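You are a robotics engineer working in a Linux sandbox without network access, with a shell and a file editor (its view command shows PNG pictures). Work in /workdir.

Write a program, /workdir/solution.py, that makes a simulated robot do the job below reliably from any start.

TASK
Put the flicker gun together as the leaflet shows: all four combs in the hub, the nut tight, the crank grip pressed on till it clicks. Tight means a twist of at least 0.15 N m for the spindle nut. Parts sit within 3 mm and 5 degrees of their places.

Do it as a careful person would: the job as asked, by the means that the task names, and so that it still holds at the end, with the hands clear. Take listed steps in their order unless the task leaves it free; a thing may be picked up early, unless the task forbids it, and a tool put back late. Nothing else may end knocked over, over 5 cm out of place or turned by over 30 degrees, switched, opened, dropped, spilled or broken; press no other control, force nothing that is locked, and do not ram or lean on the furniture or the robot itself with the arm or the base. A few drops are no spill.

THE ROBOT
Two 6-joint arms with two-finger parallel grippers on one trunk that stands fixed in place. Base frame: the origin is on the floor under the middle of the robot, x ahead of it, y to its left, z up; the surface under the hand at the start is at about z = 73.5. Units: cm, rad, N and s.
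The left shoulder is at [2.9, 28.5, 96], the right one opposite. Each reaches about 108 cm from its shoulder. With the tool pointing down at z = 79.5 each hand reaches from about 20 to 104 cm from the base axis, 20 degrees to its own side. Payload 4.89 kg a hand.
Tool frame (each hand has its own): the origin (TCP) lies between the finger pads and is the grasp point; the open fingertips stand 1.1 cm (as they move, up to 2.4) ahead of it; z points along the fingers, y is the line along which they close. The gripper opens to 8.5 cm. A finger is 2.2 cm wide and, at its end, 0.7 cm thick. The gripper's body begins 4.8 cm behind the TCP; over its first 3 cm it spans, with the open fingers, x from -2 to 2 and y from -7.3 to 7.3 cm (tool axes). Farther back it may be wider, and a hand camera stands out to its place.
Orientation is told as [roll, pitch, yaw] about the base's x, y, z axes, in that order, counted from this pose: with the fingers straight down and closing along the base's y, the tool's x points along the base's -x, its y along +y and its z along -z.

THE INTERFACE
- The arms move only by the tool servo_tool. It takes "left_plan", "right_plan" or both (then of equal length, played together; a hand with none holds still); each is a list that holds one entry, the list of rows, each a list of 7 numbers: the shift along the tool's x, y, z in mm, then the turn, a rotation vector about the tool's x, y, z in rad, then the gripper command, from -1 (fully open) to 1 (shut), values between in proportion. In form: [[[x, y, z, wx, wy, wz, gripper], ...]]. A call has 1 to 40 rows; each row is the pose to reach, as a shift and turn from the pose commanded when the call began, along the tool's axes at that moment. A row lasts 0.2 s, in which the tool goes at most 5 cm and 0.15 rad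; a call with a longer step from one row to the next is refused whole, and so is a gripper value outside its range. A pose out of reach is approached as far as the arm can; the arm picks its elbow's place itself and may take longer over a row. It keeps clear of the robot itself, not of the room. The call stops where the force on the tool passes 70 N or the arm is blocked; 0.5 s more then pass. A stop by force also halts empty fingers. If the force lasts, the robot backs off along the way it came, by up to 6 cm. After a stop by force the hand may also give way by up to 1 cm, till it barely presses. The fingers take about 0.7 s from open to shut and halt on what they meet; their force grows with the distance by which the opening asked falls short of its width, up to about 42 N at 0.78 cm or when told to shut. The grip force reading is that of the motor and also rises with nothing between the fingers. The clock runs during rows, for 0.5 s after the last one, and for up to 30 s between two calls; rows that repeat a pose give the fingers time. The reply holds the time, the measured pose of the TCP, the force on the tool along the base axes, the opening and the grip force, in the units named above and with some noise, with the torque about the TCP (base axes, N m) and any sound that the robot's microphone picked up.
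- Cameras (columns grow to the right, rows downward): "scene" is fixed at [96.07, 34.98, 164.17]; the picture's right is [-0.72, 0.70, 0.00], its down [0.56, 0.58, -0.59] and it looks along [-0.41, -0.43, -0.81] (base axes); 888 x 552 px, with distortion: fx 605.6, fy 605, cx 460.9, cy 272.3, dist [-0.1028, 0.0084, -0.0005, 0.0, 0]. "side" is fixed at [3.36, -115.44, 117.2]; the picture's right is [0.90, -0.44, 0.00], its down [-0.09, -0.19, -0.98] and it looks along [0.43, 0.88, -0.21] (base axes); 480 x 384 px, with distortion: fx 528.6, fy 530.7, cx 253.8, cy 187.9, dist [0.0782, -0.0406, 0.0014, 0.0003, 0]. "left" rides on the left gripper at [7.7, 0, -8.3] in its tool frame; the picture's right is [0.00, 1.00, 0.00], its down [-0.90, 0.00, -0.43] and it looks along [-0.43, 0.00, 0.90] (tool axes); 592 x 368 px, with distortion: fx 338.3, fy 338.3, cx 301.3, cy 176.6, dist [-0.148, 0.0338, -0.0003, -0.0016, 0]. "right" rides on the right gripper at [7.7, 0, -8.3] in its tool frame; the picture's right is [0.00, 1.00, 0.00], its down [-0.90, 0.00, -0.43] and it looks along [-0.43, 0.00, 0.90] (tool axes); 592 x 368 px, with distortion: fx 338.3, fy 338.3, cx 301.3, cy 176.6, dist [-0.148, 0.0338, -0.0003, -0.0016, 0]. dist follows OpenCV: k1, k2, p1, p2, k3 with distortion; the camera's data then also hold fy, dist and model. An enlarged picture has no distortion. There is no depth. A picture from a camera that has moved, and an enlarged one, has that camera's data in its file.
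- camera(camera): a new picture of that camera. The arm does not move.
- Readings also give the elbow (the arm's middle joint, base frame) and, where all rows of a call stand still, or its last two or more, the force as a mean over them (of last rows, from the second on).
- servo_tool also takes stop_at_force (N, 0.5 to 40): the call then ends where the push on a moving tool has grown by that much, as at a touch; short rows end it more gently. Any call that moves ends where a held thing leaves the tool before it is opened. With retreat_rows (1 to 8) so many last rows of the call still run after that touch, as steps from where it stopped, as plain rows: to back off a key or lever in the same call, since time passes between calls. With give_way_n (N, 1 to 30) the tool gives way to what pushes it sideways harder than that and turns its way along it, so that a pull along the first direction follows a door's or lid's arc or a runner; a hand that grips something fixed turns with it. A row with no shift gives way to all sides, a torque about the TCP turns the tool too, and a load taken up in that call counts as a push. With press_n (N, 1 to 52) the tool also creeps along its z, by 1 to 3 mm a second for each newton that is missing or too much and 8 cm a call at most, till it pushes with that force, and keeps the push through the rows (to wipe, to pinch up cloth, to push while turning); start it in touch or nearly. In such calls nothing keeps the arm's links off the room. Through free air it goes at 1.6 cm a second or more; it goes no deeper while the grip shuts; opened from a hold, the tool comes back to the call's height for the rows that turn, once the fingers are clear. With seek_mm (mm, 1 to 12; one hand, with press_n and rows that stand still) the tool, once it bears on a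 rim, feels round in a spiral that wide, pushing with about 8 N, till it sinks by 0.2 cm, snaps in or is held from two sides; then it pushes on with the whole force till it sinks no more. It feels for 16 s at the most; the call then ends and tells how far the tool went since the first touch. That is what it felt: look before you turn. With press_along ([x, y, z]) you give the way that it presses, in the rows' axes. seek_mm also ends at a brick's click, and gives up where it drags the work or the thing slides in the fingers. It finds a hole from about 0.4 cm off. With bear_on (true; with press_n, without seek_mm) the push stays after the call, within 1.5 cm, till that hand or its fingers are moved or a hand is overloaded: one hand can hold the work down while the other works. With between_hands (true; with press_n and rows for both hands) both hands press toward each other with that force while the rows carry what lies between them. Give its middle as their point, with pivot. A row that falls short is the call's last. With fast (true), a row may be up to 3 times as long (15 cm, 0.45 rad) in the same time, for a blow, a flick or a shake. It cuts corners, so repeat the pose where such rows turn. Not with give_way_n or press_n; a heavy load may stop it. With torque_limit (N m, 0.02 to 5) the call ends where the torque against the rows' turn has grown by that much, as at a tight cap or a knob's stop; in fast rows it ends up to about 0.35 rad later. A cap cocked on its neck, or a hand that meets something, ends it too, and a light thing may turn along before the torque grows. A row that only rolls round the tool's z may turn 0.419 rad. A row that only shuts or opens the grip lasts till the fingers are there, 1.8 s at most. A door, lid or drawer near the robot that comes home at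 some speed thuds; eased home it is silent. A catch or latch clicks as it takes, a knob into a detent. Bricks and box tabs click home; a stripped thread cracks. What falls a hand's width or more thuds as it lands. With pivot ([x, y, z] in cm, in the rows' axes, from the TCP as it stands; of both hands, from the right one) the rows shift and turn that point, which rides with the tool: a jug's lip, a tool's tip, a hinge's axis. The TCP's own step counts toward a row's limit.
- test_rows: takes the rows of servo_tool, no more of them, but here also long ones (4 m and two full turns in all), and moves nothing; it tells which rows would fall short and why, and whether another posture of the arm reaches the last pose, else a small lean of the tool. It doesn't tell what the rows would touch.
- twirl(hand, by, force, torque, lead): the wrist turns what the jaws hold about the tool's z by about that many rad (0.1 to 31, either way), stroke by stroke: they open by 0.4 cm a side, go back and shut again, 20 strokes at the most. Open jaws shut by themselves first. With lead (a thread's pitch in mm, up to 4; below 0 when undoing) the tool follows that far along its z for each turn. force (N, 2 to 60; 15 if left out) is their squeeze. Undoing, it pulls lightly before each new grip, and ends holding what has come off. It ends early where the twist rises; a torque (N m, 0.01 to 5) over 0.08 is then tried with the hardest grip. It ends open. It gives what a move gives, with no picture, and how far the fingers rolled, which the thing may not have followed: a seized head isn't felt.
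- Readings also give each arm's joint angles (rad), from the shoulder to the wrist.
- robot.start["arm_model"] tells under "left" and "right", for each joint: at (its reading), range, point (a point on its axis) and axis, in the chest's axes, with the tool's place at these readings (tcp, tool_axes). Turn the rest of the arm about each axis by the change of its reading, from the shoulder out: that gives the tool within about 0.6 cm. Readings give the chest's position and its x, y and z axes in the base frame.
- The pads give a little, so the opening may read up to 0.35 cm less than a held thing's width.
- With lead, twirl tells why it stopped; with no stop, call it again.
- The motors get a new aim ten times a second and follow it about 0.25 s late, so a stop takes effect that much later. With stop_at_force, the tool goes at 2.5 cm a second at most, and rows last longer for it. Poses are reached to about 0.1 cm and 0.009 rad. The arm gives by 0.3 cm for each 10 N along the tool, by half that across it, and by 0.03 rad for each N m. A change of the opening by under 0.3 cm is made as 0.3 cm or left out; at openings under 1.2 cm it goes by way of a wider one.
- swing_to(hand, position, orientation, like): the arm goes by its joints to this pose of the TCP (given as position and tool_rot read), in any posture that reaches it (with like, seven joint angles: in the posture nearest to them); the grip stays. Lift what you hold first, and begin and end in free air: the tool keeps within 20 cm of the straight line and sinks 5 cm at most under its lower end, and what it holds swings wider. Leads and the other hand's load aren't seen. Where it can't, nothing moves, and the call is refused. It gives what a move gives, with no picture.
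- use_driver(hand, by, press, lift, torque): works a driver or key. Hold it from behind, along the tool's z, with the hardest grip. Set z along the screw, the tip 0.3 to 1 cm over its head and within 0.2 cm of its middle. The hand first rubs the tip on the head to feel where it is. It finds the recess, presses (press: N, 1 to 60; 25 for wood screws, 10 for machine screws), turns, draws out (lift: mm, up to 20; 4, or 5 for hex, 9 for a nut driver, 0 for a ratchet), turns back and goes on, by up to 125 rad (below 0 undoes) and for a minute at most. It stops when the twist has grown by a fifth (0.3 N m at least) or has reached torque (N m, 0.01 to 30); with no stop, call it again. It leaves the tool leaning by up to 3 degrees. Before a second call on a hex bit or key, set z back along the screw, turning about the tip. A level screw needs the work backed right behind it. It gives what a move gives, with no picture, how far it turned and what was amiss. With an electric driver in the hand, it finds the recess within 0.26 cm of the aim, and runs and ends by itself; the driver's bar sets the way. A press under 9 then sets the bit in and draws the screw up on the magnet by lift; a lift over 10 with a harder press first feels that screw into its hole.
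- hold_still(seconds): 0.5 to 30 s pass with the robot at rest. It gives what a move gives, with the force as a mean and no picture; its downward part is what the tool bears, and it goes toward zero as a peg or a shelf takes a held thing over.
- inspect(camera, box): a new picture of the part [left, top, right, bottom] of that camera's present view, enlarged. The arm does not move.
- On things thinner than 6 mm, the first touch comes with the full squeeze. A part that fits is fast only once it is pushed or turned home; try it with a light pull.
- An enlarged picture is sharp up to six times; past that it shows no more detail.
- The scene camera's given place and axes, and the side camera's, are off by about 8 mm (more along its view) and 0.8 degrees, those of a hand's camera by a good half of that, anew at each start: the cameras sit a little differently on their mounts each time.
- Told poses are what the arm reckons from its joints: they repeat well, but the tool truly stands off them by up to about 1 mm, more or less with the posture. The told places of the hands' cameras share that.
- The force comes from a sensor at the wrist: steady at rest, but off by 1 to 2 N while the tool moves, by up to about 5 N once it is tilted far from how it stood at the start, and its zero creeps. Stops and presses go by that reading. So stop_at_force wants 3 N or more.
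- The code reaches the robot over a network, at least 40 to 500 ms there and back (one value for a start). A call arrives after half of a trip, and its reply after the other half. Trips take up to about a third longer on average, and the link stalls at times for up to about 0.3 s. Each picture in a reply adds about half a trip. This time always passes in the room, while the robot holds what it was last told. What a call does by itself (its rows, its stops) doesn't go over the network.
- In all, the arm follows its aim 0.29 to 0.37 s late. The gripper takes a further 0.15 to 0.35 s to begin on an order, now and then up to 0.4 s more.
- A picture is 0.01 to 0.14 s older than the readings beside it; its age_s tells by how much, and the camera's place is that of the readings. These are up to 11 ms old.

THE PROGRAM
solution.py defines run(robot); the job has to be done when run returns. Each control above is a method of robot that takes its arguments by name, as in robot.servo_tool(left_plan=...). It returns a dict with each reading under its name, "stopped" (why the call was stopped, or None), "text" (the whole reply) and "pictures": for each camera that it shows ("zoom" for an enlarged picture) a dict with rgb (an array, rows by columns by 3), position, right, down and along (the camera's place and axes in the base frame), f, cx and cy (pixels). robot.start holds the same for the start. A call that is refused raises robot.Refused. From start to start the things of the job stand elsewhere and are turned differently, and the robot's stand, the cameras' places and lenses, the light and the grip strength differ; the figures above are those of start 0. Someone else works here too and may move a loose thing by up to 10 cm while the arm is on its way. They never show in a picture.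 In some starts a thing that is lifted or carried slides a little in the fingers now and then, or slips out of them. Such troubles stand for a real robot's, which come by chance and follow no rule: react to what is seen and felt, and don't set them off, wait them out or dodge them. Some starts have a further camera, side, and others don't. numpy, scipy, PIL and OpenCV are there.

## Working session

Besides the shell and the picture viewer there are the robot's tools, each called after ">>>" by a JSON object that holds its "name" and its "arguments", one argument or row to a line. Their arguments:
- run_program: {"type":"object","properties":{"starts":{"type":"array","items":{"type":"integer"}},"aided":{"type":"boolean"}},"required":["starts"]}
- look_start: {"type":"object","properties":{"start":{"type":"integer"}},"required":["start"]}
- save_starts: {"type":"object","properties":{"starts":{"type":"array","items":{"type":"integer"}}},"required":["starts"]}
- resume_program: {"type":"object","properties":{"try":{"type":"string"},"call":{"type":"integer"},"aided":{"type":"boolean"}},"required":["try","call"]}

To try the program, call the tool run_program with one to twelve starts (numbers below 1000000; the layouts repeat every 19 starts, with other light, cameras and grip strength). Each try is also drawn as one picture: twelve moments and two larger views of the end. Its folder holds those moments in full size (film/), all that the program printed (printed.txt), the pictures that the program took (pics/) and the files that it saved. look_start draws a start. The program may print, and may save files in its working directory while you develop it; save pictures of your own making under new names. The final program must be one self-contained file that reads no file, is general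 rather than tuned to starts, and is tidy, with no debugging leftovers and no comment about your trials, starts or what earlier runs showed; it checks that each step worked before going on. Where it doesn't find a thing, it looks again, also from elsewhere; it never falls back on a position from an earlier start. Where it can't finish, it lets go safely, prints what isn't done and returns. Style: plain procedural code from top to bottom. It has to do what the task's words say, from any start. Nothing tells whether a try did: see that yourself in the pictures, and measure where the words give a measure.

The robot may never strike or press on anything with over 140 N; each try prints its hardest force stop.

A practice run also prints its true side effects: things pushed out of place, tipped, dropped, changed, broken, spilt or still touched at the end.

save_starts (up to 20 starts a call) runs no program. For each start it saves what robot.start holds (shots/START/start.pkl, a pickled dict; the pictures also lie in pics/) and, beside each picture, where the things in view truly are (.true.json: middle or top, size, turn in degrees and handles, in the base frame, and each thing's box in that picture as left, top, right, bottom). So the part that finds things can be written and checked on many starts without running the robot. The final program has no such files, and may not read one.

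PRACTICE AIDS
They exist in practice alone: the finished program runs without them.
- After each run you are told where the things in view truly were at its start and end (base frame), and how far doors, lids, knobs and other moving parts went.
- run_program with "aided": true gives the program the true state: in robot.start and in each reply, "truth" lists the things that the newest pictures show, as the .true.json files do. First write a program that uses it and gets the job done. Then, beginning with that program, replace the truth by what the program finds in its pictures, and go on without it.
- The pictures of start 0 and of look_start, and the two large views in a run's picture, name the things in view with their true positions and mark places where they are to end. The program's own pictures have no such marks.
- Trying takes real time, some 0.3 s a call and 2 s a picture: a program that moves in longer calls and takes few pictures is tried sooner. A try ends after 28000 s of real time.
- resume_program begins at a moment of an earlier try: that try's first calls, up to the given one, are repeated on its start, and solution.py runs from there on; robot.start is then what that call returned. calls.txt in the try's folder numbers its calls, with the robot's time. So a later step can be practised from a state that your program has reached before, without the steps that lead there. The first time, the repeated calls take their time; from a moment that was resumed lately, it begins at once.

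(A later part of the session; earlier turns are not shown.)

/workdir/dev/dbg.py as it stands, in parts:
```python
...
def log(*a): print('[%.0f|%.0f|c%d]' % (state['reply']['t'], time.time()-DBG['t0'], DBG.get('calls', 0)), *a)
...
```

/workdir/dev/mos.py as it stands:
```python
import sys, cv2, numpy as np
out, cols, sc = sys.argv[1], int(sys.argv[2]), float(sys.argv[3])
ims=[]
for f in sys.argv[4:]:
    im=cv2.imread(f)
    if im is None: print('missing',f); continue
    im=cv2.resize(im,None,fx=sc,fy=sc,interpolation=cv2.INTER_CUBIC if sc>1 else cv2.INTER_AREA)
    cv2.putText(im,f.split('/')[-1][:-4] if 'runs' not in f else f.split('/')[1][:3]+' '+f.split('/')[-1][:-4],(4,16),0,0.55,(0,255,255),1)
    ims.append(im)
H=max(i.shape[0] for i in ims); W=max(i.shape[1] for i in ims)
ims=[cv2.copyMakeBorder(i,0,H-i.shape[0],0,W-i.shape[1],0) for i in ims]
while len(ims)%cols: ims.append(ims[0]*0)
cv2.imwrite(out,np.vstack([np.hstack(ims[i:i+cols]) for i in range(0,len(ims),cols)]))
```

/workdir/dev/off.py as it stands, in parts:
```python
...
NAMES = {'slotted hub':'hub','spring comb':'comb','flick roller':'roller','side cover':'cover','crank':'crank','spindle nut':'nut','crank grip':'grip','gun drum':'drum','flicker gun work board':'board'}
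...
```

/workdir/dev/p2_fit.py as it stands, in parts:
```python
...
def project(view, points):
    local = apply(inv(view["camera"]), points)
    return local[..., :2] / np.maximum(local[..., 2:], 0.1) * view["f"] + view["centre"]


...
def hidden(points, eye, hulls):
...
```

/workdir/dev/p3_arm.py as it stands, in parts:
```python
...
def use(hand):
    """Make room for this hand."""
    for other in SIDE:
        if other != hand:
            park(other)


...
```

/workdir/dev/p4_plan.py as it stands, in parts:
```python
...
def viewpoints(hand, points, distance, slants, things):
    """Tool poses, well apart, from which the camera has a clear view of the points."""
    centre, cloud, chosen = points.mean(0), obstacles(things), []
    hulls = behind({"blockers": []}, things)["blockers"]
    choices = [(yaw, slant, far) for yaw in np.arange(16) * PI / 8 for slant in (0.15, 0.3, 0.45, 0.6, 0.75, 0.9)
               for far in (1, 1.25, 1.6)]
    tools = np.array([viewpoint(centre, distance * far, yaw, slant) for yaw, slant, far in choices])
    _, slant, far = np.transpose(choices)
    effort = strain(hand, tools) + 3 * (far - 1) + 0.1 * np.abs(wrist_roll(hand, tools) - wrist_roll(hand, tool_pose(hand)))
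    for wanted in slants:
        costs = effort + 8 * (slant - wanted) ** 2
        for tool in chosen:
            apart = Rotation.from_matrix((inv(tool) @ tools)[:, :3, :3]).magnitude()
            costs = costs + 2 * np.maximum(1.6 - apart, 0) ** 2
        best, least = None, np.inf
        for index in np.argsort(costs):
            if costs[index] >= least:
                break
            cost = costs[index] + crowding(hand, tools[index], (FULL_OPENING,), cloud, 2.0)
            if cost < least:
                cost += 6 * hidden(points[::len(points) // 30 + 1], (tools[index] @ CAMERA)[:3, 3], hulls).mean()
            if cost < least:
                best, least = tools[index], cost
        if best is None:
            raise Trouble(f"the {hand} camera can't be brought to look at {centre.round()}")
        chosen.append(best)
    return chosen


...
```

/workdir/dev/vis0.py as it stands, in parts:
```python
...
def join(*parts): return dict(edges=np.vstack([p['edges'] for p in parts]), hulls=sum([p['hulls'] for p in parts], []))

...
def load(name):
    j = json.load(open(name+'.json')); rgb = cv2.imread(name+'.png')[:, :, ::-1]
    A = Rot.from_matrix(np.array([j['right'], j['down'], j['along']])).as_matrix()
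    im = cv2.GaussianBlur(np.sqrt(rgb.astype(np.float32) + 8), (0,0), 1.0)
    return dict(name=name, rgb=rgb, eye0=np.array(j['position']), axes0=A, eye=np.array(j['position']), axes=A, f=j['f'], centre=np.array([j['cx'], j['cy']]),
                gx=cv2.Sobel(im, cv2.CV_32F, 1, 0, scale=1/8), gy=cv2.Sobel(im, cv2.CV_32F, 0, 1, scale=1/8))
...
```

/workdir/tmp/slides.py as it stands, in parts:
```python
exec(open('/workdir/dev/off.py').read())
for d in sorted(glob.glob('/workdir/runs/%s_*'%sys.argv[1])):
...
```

View /workdir/tmp/m.png

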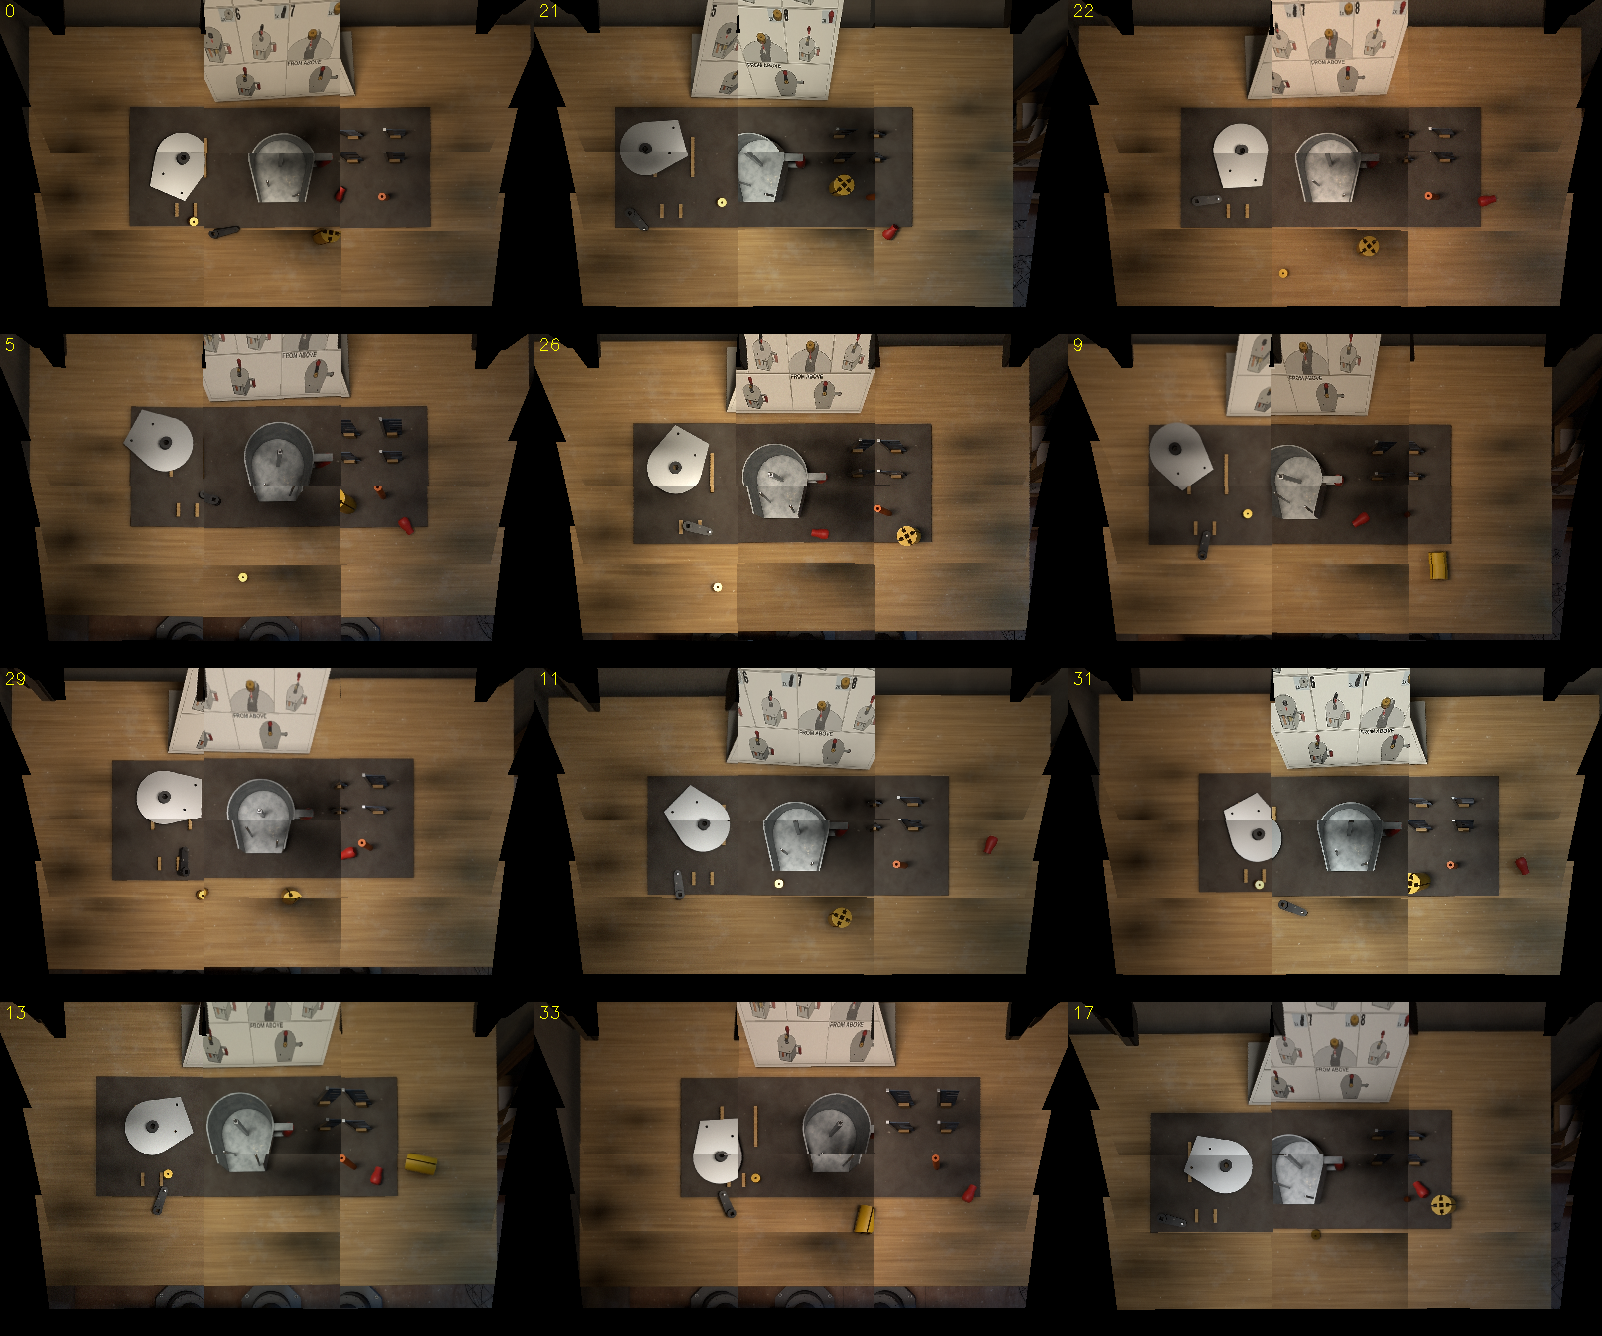

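```bash
cd /workdir; cat > tmp/a.py <<'E'
exec(open('/workdir/dev/off.py').read())
import matplotlib; matplotlib.use('Agg'); import matplotlib.pyplot as plt
fig,ax=plt.subplots(1,2,figsize=(16,8))
COL={'hub':'gold','comb':'blue','roller':'orange','cover':'cyan','crank':'black','nut':'green','grip':'red','drum':'gray','wood':'brown','board':'purple'}
for d in glob.glob('/workdir/runs/011_*')+glob.glob('/workdir/runs/010_*'):
    vs=[pickle.load(open(f,'rb')) for f in sorted(glob.glob(d+'/v00*.pkl'))]
    seen={(t['name'],tuple(t['centre'])):t for v in vs for t in v['truth']}
    b=np.array([t for t in seen.values() if NAMES.get(t['name'])=='board'][0]['centre'])
    X,Y=np.meshgrid(np.arange(-40,18,1.),np.arange(-65,65,1.)); G=np.c_[X.ravel(),Y.ravel(),0*X.ravel()]
    on=(np.abs(G[:,:2])<[17,44]).all(1); off=(np.abs(G[:,:2])>[20,47]).any(1)
    for v in vs:
        L=np.log(cv2.GaussianBlur(v['rgb'].astype(np.float32),(0,0),0.8)+4); C=np.dstack([L[...,0]-L[...,1],L[...,2]-L[...,1],L[...,1]])
        def samp(P):
            px=project(v,P); ok=((px>0)&(px<v['size']-1)).all(1); ok[ok]&=~hidden(P[ok],v['camera'][:3,3],v['blockers']); q=px[ok].round().astype(int); return C[q[:,1],q[:,0]]
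        B=samp(G[on]+[b[0],b[1],74.4]); W=samp(G[off]+[b[0],b[1],73.5])
        if len(B)<100 or len(W)<100: continue
        ref=np.median(B,0)
        pts={'wood':[W[np.random.randint(len(W),size=4)]],'board':[B[np.random.randint(len(B),size=3)]]}
        for t in v['truth']:
            n=NAMES.get(t['name'])
            if n in (None,'board','drum'): continue
            c=np.array(t['centre'])+([3,3,0] if n=='cover' else [0.0,0.0,0])
            S=samp(c+np.random.uniform(-0.6,0.6,(30,3)))
            if len(S)>10: pts.setdefault(n,[]).append(np.median(S,0)[None])
        for n,p in pts.items():
            p=np.vstack(p)-ref; ax[0].scatter(p[:,0],p[:,1],c=COL[n],s=9); ax[1].scatter(p[:,1],p[:,2],c=COL[n],s=9)
for a in ax: a.grid()
plt.tight_layout(); plt.savefig('/workdir/tmp/m.png',dpi=90)
E
python3 tmp/a.py
```

```text
Traceback (most recent call last):
  File "/workdir/tmp/a.py", line 2, in <module>
    import matplotlib; matplotlib.use('Agg'); import matplotlib.pyplot as plt
    ^^^^^^^^^^^^^^^^^
ModuleNotFoundError: No module named 'matplotlib'
```

View /workdir/tmp/m.png

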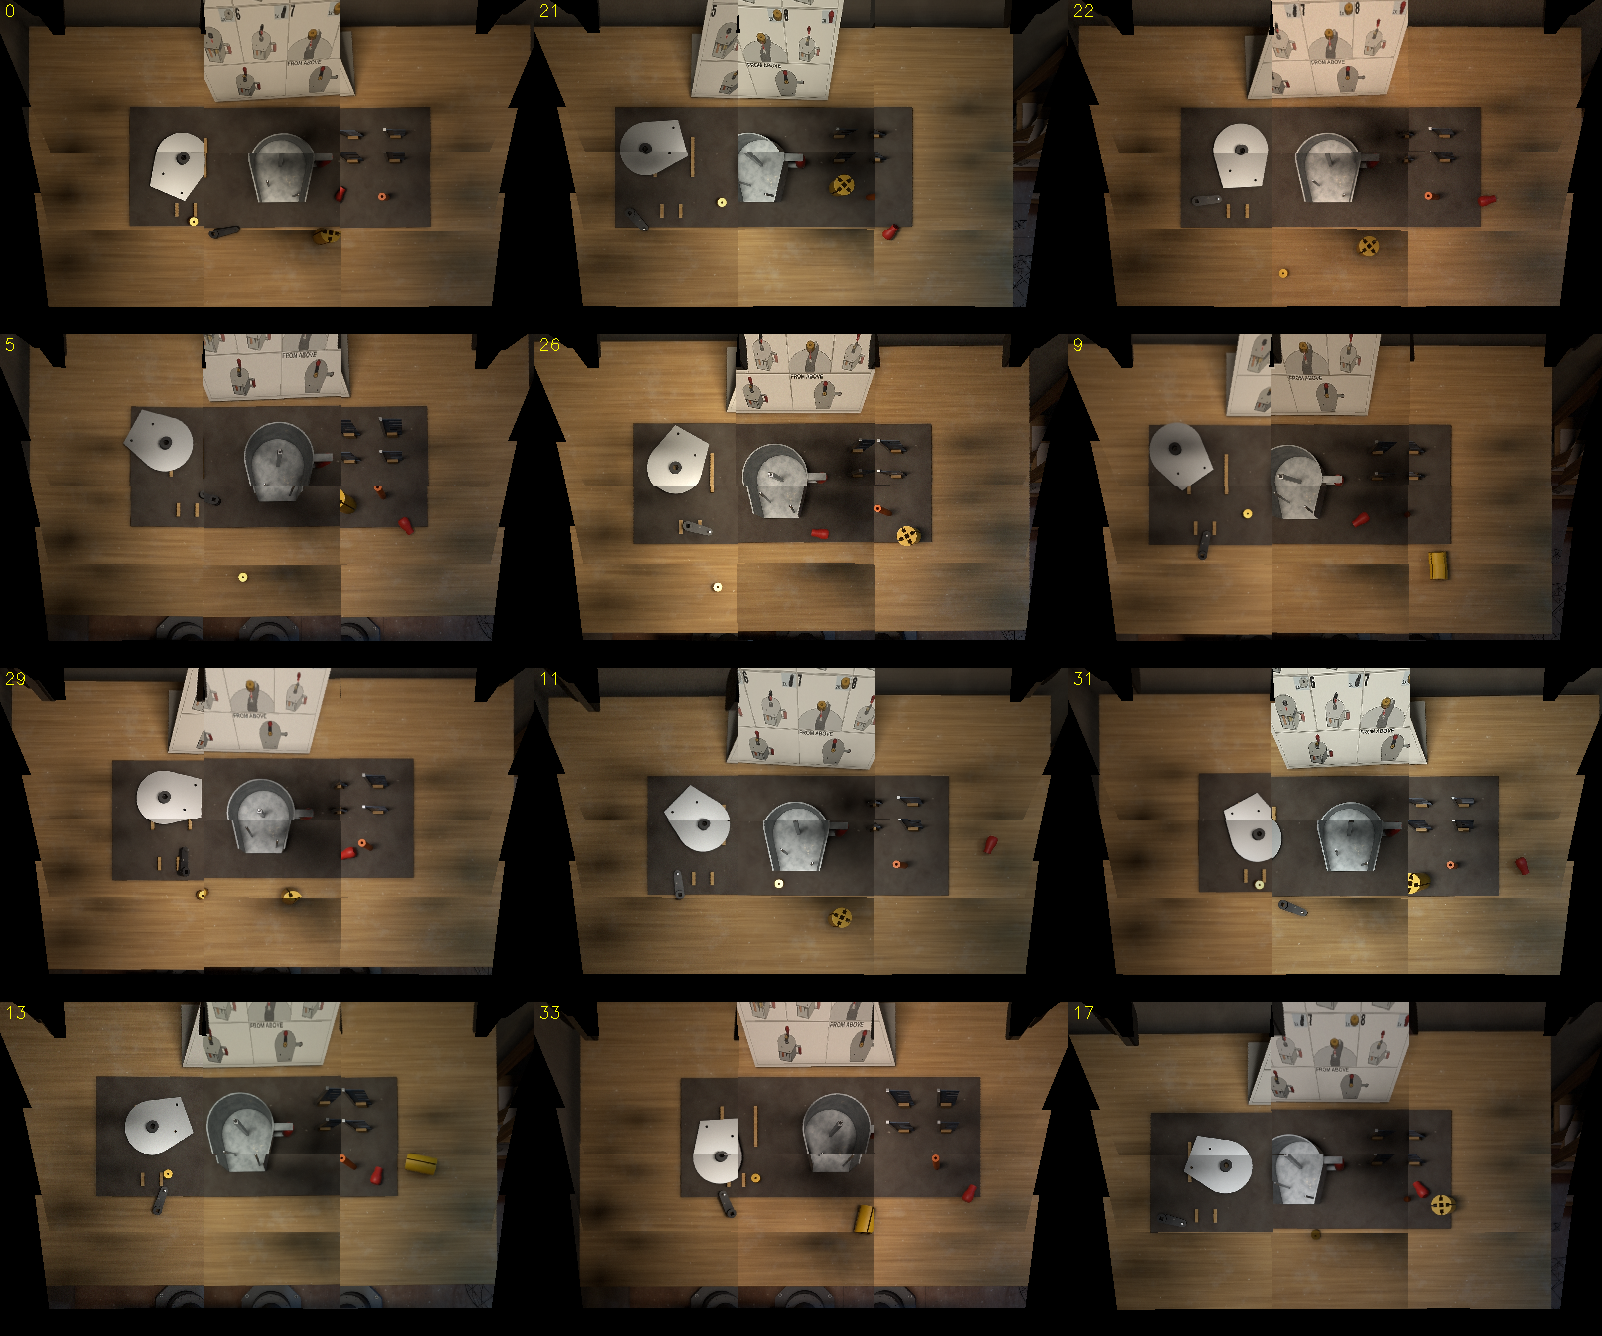

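```bash
cd /workdir; python3 - <<'E'
s=open('tmp/a.py').read()
s=s.replace("import matplotlib; matplotlib.use('Agg'); import matplotlib.pyplot as plt\nfig,ax=plt.subplots(1,2,figsize=(16,8))","ALL={}; REF=[]")
s=s.replace("p=np.vstack(p)-ref; ax[0].scatter(p[:,0],p[:,1],c=COL[n],s=9); ax[1].scatter(p[:,1],p[:,2],c=COL[n],s=9)","ALL.setdefault(n,[]).append(np.vstack(p)-ref)\n        REF.append(ref)")
s=s[:s.index('for a in ax')]+'''
ALL['ref']=[np.array(REF)]
for n,p in ALL.items():
    p=np.vstack(p); print('%-7s %4d'%(n,len(p)),' | '.join(' '.join('%5.2f'%x for x in np.percentile(p[:,k],[2,15,50,85,98])) for k in range(3)))
'''
open('tmp/a.py','w').write(s)
E
python3 tmp/a.py
```

```text
wood     356  0.02  0.08  0.12  0.14  0.16 | -0.37 -0.32 -0.27 -0.20 -0.12 | -0.18  0.04  0.27  0.60  0.76
board    267 -0.13 -0.07  0.00  0.02  0.13 | -0.31 -0.03 -0.00  0.08  0.13 | -0.73 -0.21  0.01  0.27  1.15
grip      20  0.90  0.98  1.14  1.22  1.25 | -0.07 -0.03  0.02  0.16  0.20 | -0.97 -0.76 -0.45 -0.26 -0.17
comb      89 -0.18 -0.15 -0.11 -0.05  0.07 | -0.09  0.11  0.17  0.21  0.23 | -1.01 -0.72 -0.58 -0.29 -0.07
roller    20  0.26  0.45  0.68  0.75  0.83 | -1.40 -1.15 -0.87 -0.39 -0.14 | -1.00 -0.72 -0.65 -0.42  0.57
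nut       26 -0.12 -0.02  0.10  0.14  0.16 | -0.88 -0.78 -0.73 -0.46 -0.17 |  0.17  0.64  1.04  1.21  1.33
crank     25 -0.11 -0.10 -0.10 -0.09 -0.07 |  0.07  0.10  0.11  0.11  0.12 | -0.51 -0.32 -0.08  0.18  0.31
cover     25 -0.13 -0.12 -0.11 -0.10 -0.10 |  0.09  0.10  0.10  0.12  0.12 |  0.31  0.63  0.81  1.05  1.25
hub       18  0.07  0.10  0.13  0.21  0.33 | -1.69 -1.27 -0.97 -0.77 -0.62 | -0.66 -0.12  0.34  0.89  1.09
ref       89  0.08  0.10  0.15  0.18  0.23 | -0.22 -0.21 -0.16 -0.13 -0.10 |  3.90  3.99  4.11  4.21  4.32
```

```bash
cd /workdir; python3 dev/mos.py tmp/m.png 3 0.8 runs/011_start13/v087*.jpg runs/011_start5/v087*.jpg runs/011_start13/scene_grip_349.jpg; grep -n -B2 -A2 'c347\]' runs/011_start13/printed.txt | cut -c1-420; sed -n '345,350p' runs/011_start13/calls.txt | cut -c1-300
```

```text
122-[941|1095|c341]    plan right cost 3.3 grasp [-1.07 0.01 4.40] lean -0.6 -56.7 head 179.4 seat 7 | pick tilt 25 str 35.9 roll 0.21 | put tilt 57 str 75.6 roll 1.40 cpu 0.1
123-[951|1100|c345]    take grip q 0.85 change [0.02 0.03 0.01] lean 0.0 -0.1 head 0.0 v087
124:[957|1105|c347]    lower True [ 61.29 -32.32  77.53] F [0.0, 1.2, 0.6] M [-0.24, -0.03, -0.13] w 4.72 ["stopped in row 15 (right hand): the force on the tool changed by as much as was asked; the commanded pose now lies on the row's line, as far along as "]
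125-[958|1107|c348] TROUBLE grip a finger met something beside the grip
126-[958|1108|c349]    > camera ['taken'] 
345 946.5 s servo_tool
346 951.4 s servo_tool
347 951.5 s inspect
348 953.5 s servo_tool
349 957.0 s servo_tool
350 958.4 s servo_tool
```

View /workdir/tmp/m.png

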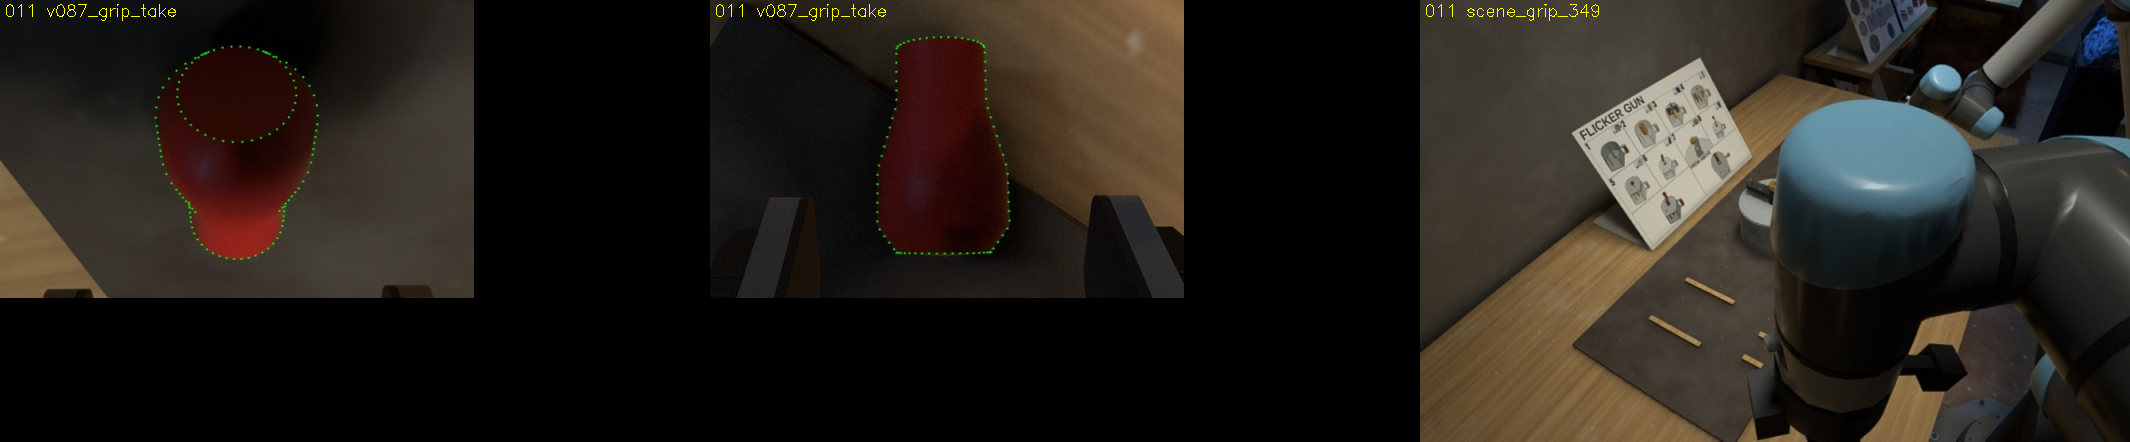

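```bash
cd /workdir; for n in hub comb roller cover crank nut; do echo "-- $n"; grep -h "measured $n" runs/011_*/printed.txt | sed 's/.*measured [a-z]* //; s/lean//; s/head//' | paste - - - | cut -c1-200; done; echo; for n in hub comb roller cover crank nut grip; do echo $n $(grep -h "search $n" runs/011_*/printed.txt | awk '{print $5}' | sort | tr '\n' ' '); done; for n in hub comb roller cover crank nut grip; do echo take $n $(grep -h "take $n" runs/011_*/printed.txt | awk '{print $5}' | sort | tr '\n' ' '); done;  echo gun $(grep -h "inspect_gun" runs/011_*/printed.txt | awk '{print $5}' | sort | head -8| tr '\n' ' '); echo seat $(grep -h "check_seat" runs/011_*/printed.txt | awk '{print $5}' | sort | head -12| tr '\n' ' ')
```

```text
-- hub
q 0.83 [0.04 -0.05 -0.01]  -0.2 -0.1  -0.1	q 0.85 [-0.01 0.00 -0.01]  0.1 -0.2  0.1	q 0.77 [0.02 0.00 -0.01]  0.1 -0.3  0.5
q 0.78 [0.05 -0.01 0.00]  0.1 -0.2  -0.0	q 0.87 [-0.01 0.00 -0.02]  0.1 0.0  0.3	q 0.78 [-0.02 0.03 -0.01]  0.3 0.0  0.2
q 0.87 [-0.02 0.02 -0.00]  -0.1 -0.2  0.2	q 0.75 [0.01 0.02 0.00]  0.5 0.1  2.0	q 0.83 [0.01 0.01 -0.02]  -0.0 -0.1  -0.1
q 0.82 [0.01 0.01 -0.02]  0.2 0.1  -0.2	q 0.81 [-0.02 -0.04 -0.01]  0.0 0.2  -0.2	q 0.82 [-0.01 0.03 -0.01]  -0.1 0.2  -0.0
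-- comb
q 0.66 [-0.03 0.02 0.01]  -0.2 0.3  -0.1	q 0.56 [-0.02 -0.09 0.00]  -0.5 0.3  2.3	q 0.59 [-0.02 -0.01 0.01]  -0.1 0.4  -0.4
q 0.65 [0.00 -0.01 0.00]  0.0 0.2  0.9	q 0.64 [-0.01 0.03 0.01]  -0.2 0.1  -1.5	q 0.66 [0.00 0.03 0.00]  0.2 -0.0  0.0
q 0.62 [0.01 -0.02 -0.01]  -0.3 0.0  1.3	q 0.69 [0.00 -0.06 -0.00]  -0.2 0.0  1.2	q 0.58 [-0.03 -0.08 0.03]  -0.2 0.6  1.3
q 0.59 [-0.05 0.01 0.02]  0.1 0.4  0.5	q 0.60 [-0.01 -0.08 -0.01]  -0.6 -0.0  1.6	q 0.62 [-0.02 -0.00 0.02]  0.1 0.4  -0.2
q 0.63 [-0.01 -0.02 0.01]  0.1 0.3  0.4	q 0.68 [0.00 -0.02 0.00]  -0.1 0.1  0.1	q 0.65 [-0.00 -0.03 0.01]  -0.1 0.2  0.1
q 0.66 [-0.01 0.00 0.00]  0.1 0.3  0.6	q 0.60 [-0.01 0.01 0.02]  0.2 0.3  1.1	q 0.60 [-0.01 -0.00 0.01]  0.0 0.4  -0.1
q 0.72 [0.02 0.01 -0.00]  -0.3 -0.1  -1.0	q 0.58 [-0.01 0.03 0.02]  -0.0 0.3  -0.2	q 0.67 [0.01 0.03 0.02]  -0.1 0.3  -0.1
q 0.60 [-0.02 0.01 0.01]  0.0 0.5  0.3	q 0.66 [0.00 0.02 0.00]  0.0 0.0  -0.0	q 0.61 [-0.03 -0.08 0.00]  -0.3 0.3  1.7
q 0.66 [0.01 -0.04 0.01]  -0.2 0.4  0.8	q 0.56 [-0.01 -0.04 0.02]  -0.1 0.3  1.2	q 0.64 [0.02 -0.03 0.01]  -0.3 0.2  0.4
q 0.60 [-0.02 -0.03 0.01]  -0.5 0.5  0.4	q 0.64 [-0.03 -0.01 0.00]  -0.2 0.3  0.6	q 0.58 [-0.00 -0.03 0.01]  -0.0 0.4  0.5
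q 0.66 [0.00 0.03 0.02]  -0.1 0.5  -0.1		
-- roller
q 0.85 [-0.03 0.01 -0.01]  0.0 0.0  -0.1	q 0.91 [0.01 -0.02 0.00]  -0.3 0.0  0.0	q 0.89 [0.01 -0.02 0.00]  -0.3 -0.1  0.1
q 0.92 [-0.00 -0.01 -0.00]  0.0 0.1  -0.0	q 0.88 [-0.00 0.01 -0.01]  0.2 0.2  0.0	q 0.94 [0.01 -0.00 0.00]  0.0 -0.1  -0.0
-- cover
q 0.93 [0.01 0.01 -0.01]  -0.1 0.1  0.1	q 0.86 [0.00 0.01 0.00]  0.1 -0.2  0.3	q 0.93 [-0.00 -0.00 -0.00]  -0.0 -0.0  -0.1
q 0.87 [-0.00 0.01 0.01]  0.1 0.0  -0.2	q 0.84 [0.01 -0.00 0.01]  0.1 -0.1  -0.1	
-- crank
q 0.70 [0.01 -0.04 0.06]  0.4 2.0  0.4	q 0.66 [-0.07 0.01 0.03]  -0.6 1.9  0.7	q 0.69 [-0.01 0.04 0.05]  -0.3 2.2  0.3
q 0.66 [0.03 -0.04 0.01]  -0.0 0.6  1.4	q 0.62 [-0.02 0.05 0.03]  -0.3 2.0  0.1	
-- nut
q 0.78 [-0.04 0.02 -0.00]  0.4 0.1  0.0	q 0.74 [0.03 -0.06 -0.03]  0.0 0.3  0.0	q 0.78 [0.06 0.02 -0.00]  -0.4 0.1  -0.0
q 0.76 [0.02 0.02 0.01]  0.1 -0.1  0.0	q 0.73 [0.07 0.01 -0.02]  -0.3 0.2  -0.0	

hub 0.71 0.79 0.80 0.83 0.83 0.85 0.88 0.89 0.90 0.90 0.91 0.92
comb 0.47 0.49 0.50 0.52 0.53 0.54 0.54 0.55 0.55 0.55 0.56 0.56 0.57 0.57 0.59 0.59 0.59 0.60 0.61 0.62 0.62 0.64 0.65 0.65 0.65 0.66 0.66 0.67 0.67 0.67 0.67 0.68 0.68 0.69 0.70 0.70 0.71
roller 0.84 0.87 0.89 0.92 0.93 0.93
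cover 0.90 0.93 0.93 0.93 0.95 0.95
crank 0.64 0.73 0.74 0.78 0.80
nut 0.54 0.56 0.58 0.61 0.64
grip 0.62 0.82 0.86 0.86 0.88 0.91
take hub 0.82 0.85 0.86 0.86 0.90 0.91 0.91 0.92 0.92 0.92 0.92 0.93
take comb 0.68 0.69 0.70 0.71 0.71 0.71 0.72 0.72 0.72 0.73 0.73 0.74 0.74 0.75 0.76 0.76 0.77 0.77 0.78 0.78 0.79 0.79 0.80 0.80 0.80 0.80 0.80 0.80 0.82 0.82 0.82 0.82 0.83 0.83 0.83 0.84 0.85
take roller 0.90 0.93 0.94 0.94 0.95 0.96
take cover 0.92 0.92 0.93 0.95 0.97 0.97
take crank 0.62 0.63 0.72 0.76 0.80
take nut 0.46 0.48 0.53 0.55 0.56
take grip 0.83 0.85 0.87 0.88 0.91 0.93
gun 0.62 0.67 0.70 0.71 0.73 0.73 0.73 0.74
seat 0.55 0.58 0.58 0.61 0.61 0.61 0.62 0.62 0.62 0.63 0.63 0.63
```

```bash
cd /workdir; for s in 0 5 9 11 13 21; do echo "--- $s"; sed -e 's/\["stopped in row.*//' runs/011_start$s/printed.txt | awk '/==/{n=$3; printf "\n%s:", n; on=0} /hold taken/{on=1} on&&/lower/{gsub(/\]/,"",$6); printf " %s", $6}' | tr '\n' ' '; echo; done; grep -h "hold taken" runs/011_start{0,13,9}/printed.txt | cut -c14-150
```

```text
--- 0
 hub: -0.02 comb: -0.06 comb: -0.06 comb: -0.03 comb: 0.10 roller: -0.05 cover: -0.04 crank: 0.00 nut: 1.15 1.15 1.17 1.17 1.16 1.16 0.68 grip: 0.17
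--- 5
 hub: -0.03 comb: -0.08 comb: 0.04 comb: -0.06 comb: -0.05 roller: -0.01 cover: -0.04 crank: 1.66 1.66 1.42 -0.02 nut: 1.15 1.15 0.68 grip: 0.13
--- 9
 hub: -0.03 comb: 0.12 comb: 0.08 comb: -0.08 comb: 0.19 roller: 0.03 cover: 0.01 crank: 0.05 nut: 0.71 grip: 0.16
--- 11
 hub: -0.06 comb: 0.02 comb: 0.12 comb: -0.01 comb: 8.35 8.35 0.13 roller: -0.06 cover: -0.02 crank: 1.56 1.56 1.69 1.69 1.54 1.52 -0.00 nut: 0.68 grip: 0.08
--- 13
 hub: -0.04 comb: 0.08 comb: 0.19 comb: 0.02 comb: 0.03 roller: 0.01 cover: -0.01 crank: 1.40 0.41 -0.04 nut: 0.66 grip: grip: 0.17
--- 21
 hub: -0.01 comb: -0.00 comb: -0.10 comb: -0.01 comb: 0.01 roller: -0.07 cover:
    hold taken 0.82 0.86 [-0.02 -0.05 0.02] lean 0.0 -0.0 head -0.2 w 4.96 [([65.6, -4.0, 94.1], 89.0, 0)] believed [65.55 -4.09 94.12]
    hold taken 0.53 0.71 [-0.02 -0.04 -0.06] lean 0.2 -0.5 head 0.1 w 0.2 [([67.0, -26.8, 78.5], -90.0, 2)] believed [69.21 -3.98 93.58]
]    hold taken 0.50 0.69 [-0.04 -0.07 0.08] lean 0.1 -0.7 head 0.1 w 0.2 [([67.0, -26.8, 78.5], -90.0, 2)] believed [65.61 -0.22 93.71]
]    hold taken 0.34 0.66 [0.43 -0.06 -0.55] lean 0.1 -4.9 head 0.1 w 0.2 [([65.6, -7.8, 93.2], -90.0, 4)] believed [65.55 -7.76 93.2 ]
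]    hold taken 0.41 0.70 [0.58 -0.06 -0.41] lean 0.1 -5.3 head 0.1 w 0.2 [([65.5, -7.8, 78.9], -90.0, 1)] believed [61.42 -4.   93.34]
]    hold taken 0.22 0.64 [0.05 0.05 0.24] lean -0.1 0.0 head -0.0 w 1.64 [([59.3, -0.7, 94.0], 24.0, 0)] believed [59.36 -0.65 94.  ]
]    hold taken 0.86 0.87 [-0.01 -0.06 -0.00] lean 0.0 0.0 head -0.1 w 3.12 [([63.7, -4.0, 90.8], -90.0, 1)] believed [63.77 -4.05 90.77]
]    hold taken 0.64 0.66 [0.03 -0.02 0.02] lean -0.0 0.0 head 0.5 w 2.48 [([68.4, -3.8, 91.0], 1.0, 1)] believed [68.4  -3.8  91.08]
]    hold taken 0.59 0.63 [-0.02 0.02 0.01] lean -0.0 -0.0 head -0.0 w 2.68 [([65.2, -3.9, 90.7], 154.0, 3)] believed [65.21 -3.89 90.72]
85]    hold taken 0.70 0.81 [0.01 0.04 -0.00] lean -0.0 0.0 head 0.0 w 3.08 [([71.6, -3.7, 92.2], -158.0, 0)] believed [71.52 -3.67 92.28
    hold taken 0.51 0.84 [0.45 -0.05 -0.06] lean -0.3 -4.2 head 0.6 w 4.92 [([75.5, 6.0, 94.1], -89.0, 4)] believed [75.59  5.94 94.13]
    hold taken 0.41 0.72 [0.41 -0.02 -0.44] lean 0.2 -4.7 head 0.0 w 0.2 [([77.0, -16.9, 78.5], -90.0, 2)] believed [75.49  9.75 93.43]
]    hold taken 0.52 0.69 [-0.07 -0.06 0.18] lean -0.0 -0.7 head 0.1 w 0.2 [([77.0, -16.9, 78.5], -90.0, 2)] believed [75.6   2.41 93.77]
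]    hold taken 0.63 0.66 [-0.01 -0.05 -0.01] lean 0.0 -0.0 head 0.1 w 0.2 [([79.3, 6.0, 93.7], 1.0, 0)] believed [79.31  6.   93.7 ]
]    hold taken 0.65 0.71 [-0.00 -0.04 0.00] lean -0.0 0.0 head 0.1 w 0.2 [([79.3, 6.1, 78.9], 1.0, 1)] believed [71.61  5.96 93.47]
]    hold taken 0.61 0.71 [-0.02 -0.01 -0.01] lean 0.0 -0.0 head -0.0 w 1.76 [([69.4, 9.2, 93.5], -10.0, 1)] believed [69.36  9.28 93.55]
]    hold taken 0.79 0.82 [0.03 -0.01 0.00] lean -0.0 -0.0 head 0.1 w 3.17 [([74.0, 5.9, 90.8], -90.0, 0)] believed [73.98  5.99 90.93]
]    hold taken 0.51 0.52 [-0.02 0.02 -0.01] lean 0.0 -0.0 head 0.2 w 2.59 [([78.3, 5.8, 90.9], 0.0, 0)] believed [78.35  5.79 90.97]
]    hold taken 0.44 0.52 [0.01 0.04 -0.04] lean -0.0 0.0 head 0.0 w 2.71 [([75.3, 5.8, 90.6], -101.0, 2)] believed [75.39  5.78 90.74]
69]    hold taken 0.82 0.87 [0.03 0.02 0.02] lean -0.0 0.0 head -0.0 w 3.0 [([81.7, 6.0, 92.4], -179.0, 1)] believed [81.66  6.03 92.47]
    hold taken 0.55 0.84 [0.19 -0.25 -0.11] lean -2.0 -1.3 head 0.4 w 4.95 [([70.2, 11.2, 94.1], -180.0, 178)] believed [70.19 11.23 94.0
    hold taken 0.40 0.65 [0.38 0.05 -0.31] lean 0.1 -4.0 head -0.1 w 0.2 [([72.0, -11.9, 78.5], -90.0, 2)] believed [70.56 14.74 93.5 ]
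]    hold taken 0.44 0.65 [0.25 0.03 -0.22] lean -0.1 -2.2 head -0.0 w 0.2 [([72.0, -11.9, 78.5], -90.0, 2)] believed [74.43 11.   93.57]
]    hold taken 0.62 0.68 [0.00 0.03 -0.00] lean -0.0 -0.0 head -0.0 w 0.2 [([70.4, 7.2, 93.7], -90.0, 0)] believed [70.47  7.18 93.57]
]    hold taken 0.57 0.75 [0.22 0.05 0.10] lean 0.1 -2.4 head -0.1 w 0.2 [([70.5, 7.1, 78.9], -90.0, 0)] believed [66.68 10.82 93.84]
]    hold taken 0.52 0.58 [-0.00 -0.01 -0.01] lean 0.0 -0.0 head -0.0 w 1.75 [([64.3, 14.4, 93.6], -6.0, 0)] believed [64.27 14.37 93.58]
]    hold taken 0.65 0.77 [0.00 0.06 -0.01] lean -0.0 0.0 head 0.1 w 3.15 [([68.7, 11.0, 90.8], -90.0, 1)] believed [68.74 11.08 90.82]
]    hold taken 0.44 0.51 [0.02 0.03 0.01] lean -0.0 0.0 head -0.4 w 2.6 [([73.5, 10.8, 91.1], 0.0, 0)] believed [73.48 10.81 91.16]
]    hold taken 0.32 0.63 [0.02 -0.12 -0.02] lean -3.5 1.0 head -0.0 w 2.65 [([70.6, 10.9, 90.6], 84.0, 3)] believed [70.61 11.02 90.7 ]
4]    hold taken 0.78 0.82 [0.01 0.02 -0.03] lean 0.0 -0.0 head -0.0 w 3.08 [([76.6, 11.1, 92.3], 117.0, 0)] believed [76.64 11.07 92.25]
```

```bash
cd /workdir; ls; ls dev dev/old tmp runs | head -150; wc dev/*.py; cat dev/mk.sh
```

```text
dev
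pics
runs
shots
solution.py
start0
tmp
dev:
dbg.py
lib0.py
mk.sh
mos.py
off.py
old
p1_geom.py
p2_fit.py
p3_arm.py
p4_plan.py
p5_see.py
p6_job.py
t4.py
vis0.py

dev/old:
dbg.py
p1_geom.py
p2_fit.py
p3_arm.py
p4_plan_010.py
p5_see_010.py
p6_job_010.py
t1.py
t1lib.py
t2.py
t3.py

runs:
002_start17
003_start17
004_start17
005_start17
006_start1
007_start1
008_start1
009_start13
009_start4
010_start13
010_start4
011_start0
011_start11
011_start13
011_start17
011_start21
011_start22
011_start26
011_start29
011_start31
011_start33
011_start5
011_start9

tmp:
a.py
c.py
drum.pkl
drum.py
drum2.pkl
drum2.py
g.py
m.png
m2.png
ov.py
ov0.png
ov18.png
ov9.png
parts.py
plan_test.py
reach.py
slides.py
   98   796  6548 dev/dbg.py
   76   454  3304 dev/lib0.py
   13    63   715 dev/mos.py
   42   205  2778 dev/off.py
  268  1338 10243 dev/p1_geom.py
  169  1179  8693 dev/p2_fit.py
  201  1114  8761 dev/p3_arm.py
  161  1078  8404 dev/p4_plan.py
  116   721  5742 dev/p5_see.py
  211  1218  9761 dev/p6_job.py
   27   130  1363 dev/t4.py
  132   990  7814 dev/vis0.py
 1514  9286 74126 total
#!/bin/bash
cd /workdir/dev; cat p[0-9]_*.py "$@" > ../solution.py; python3 -c "import ast;ast.parse(open('../solution.py').read())"
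```

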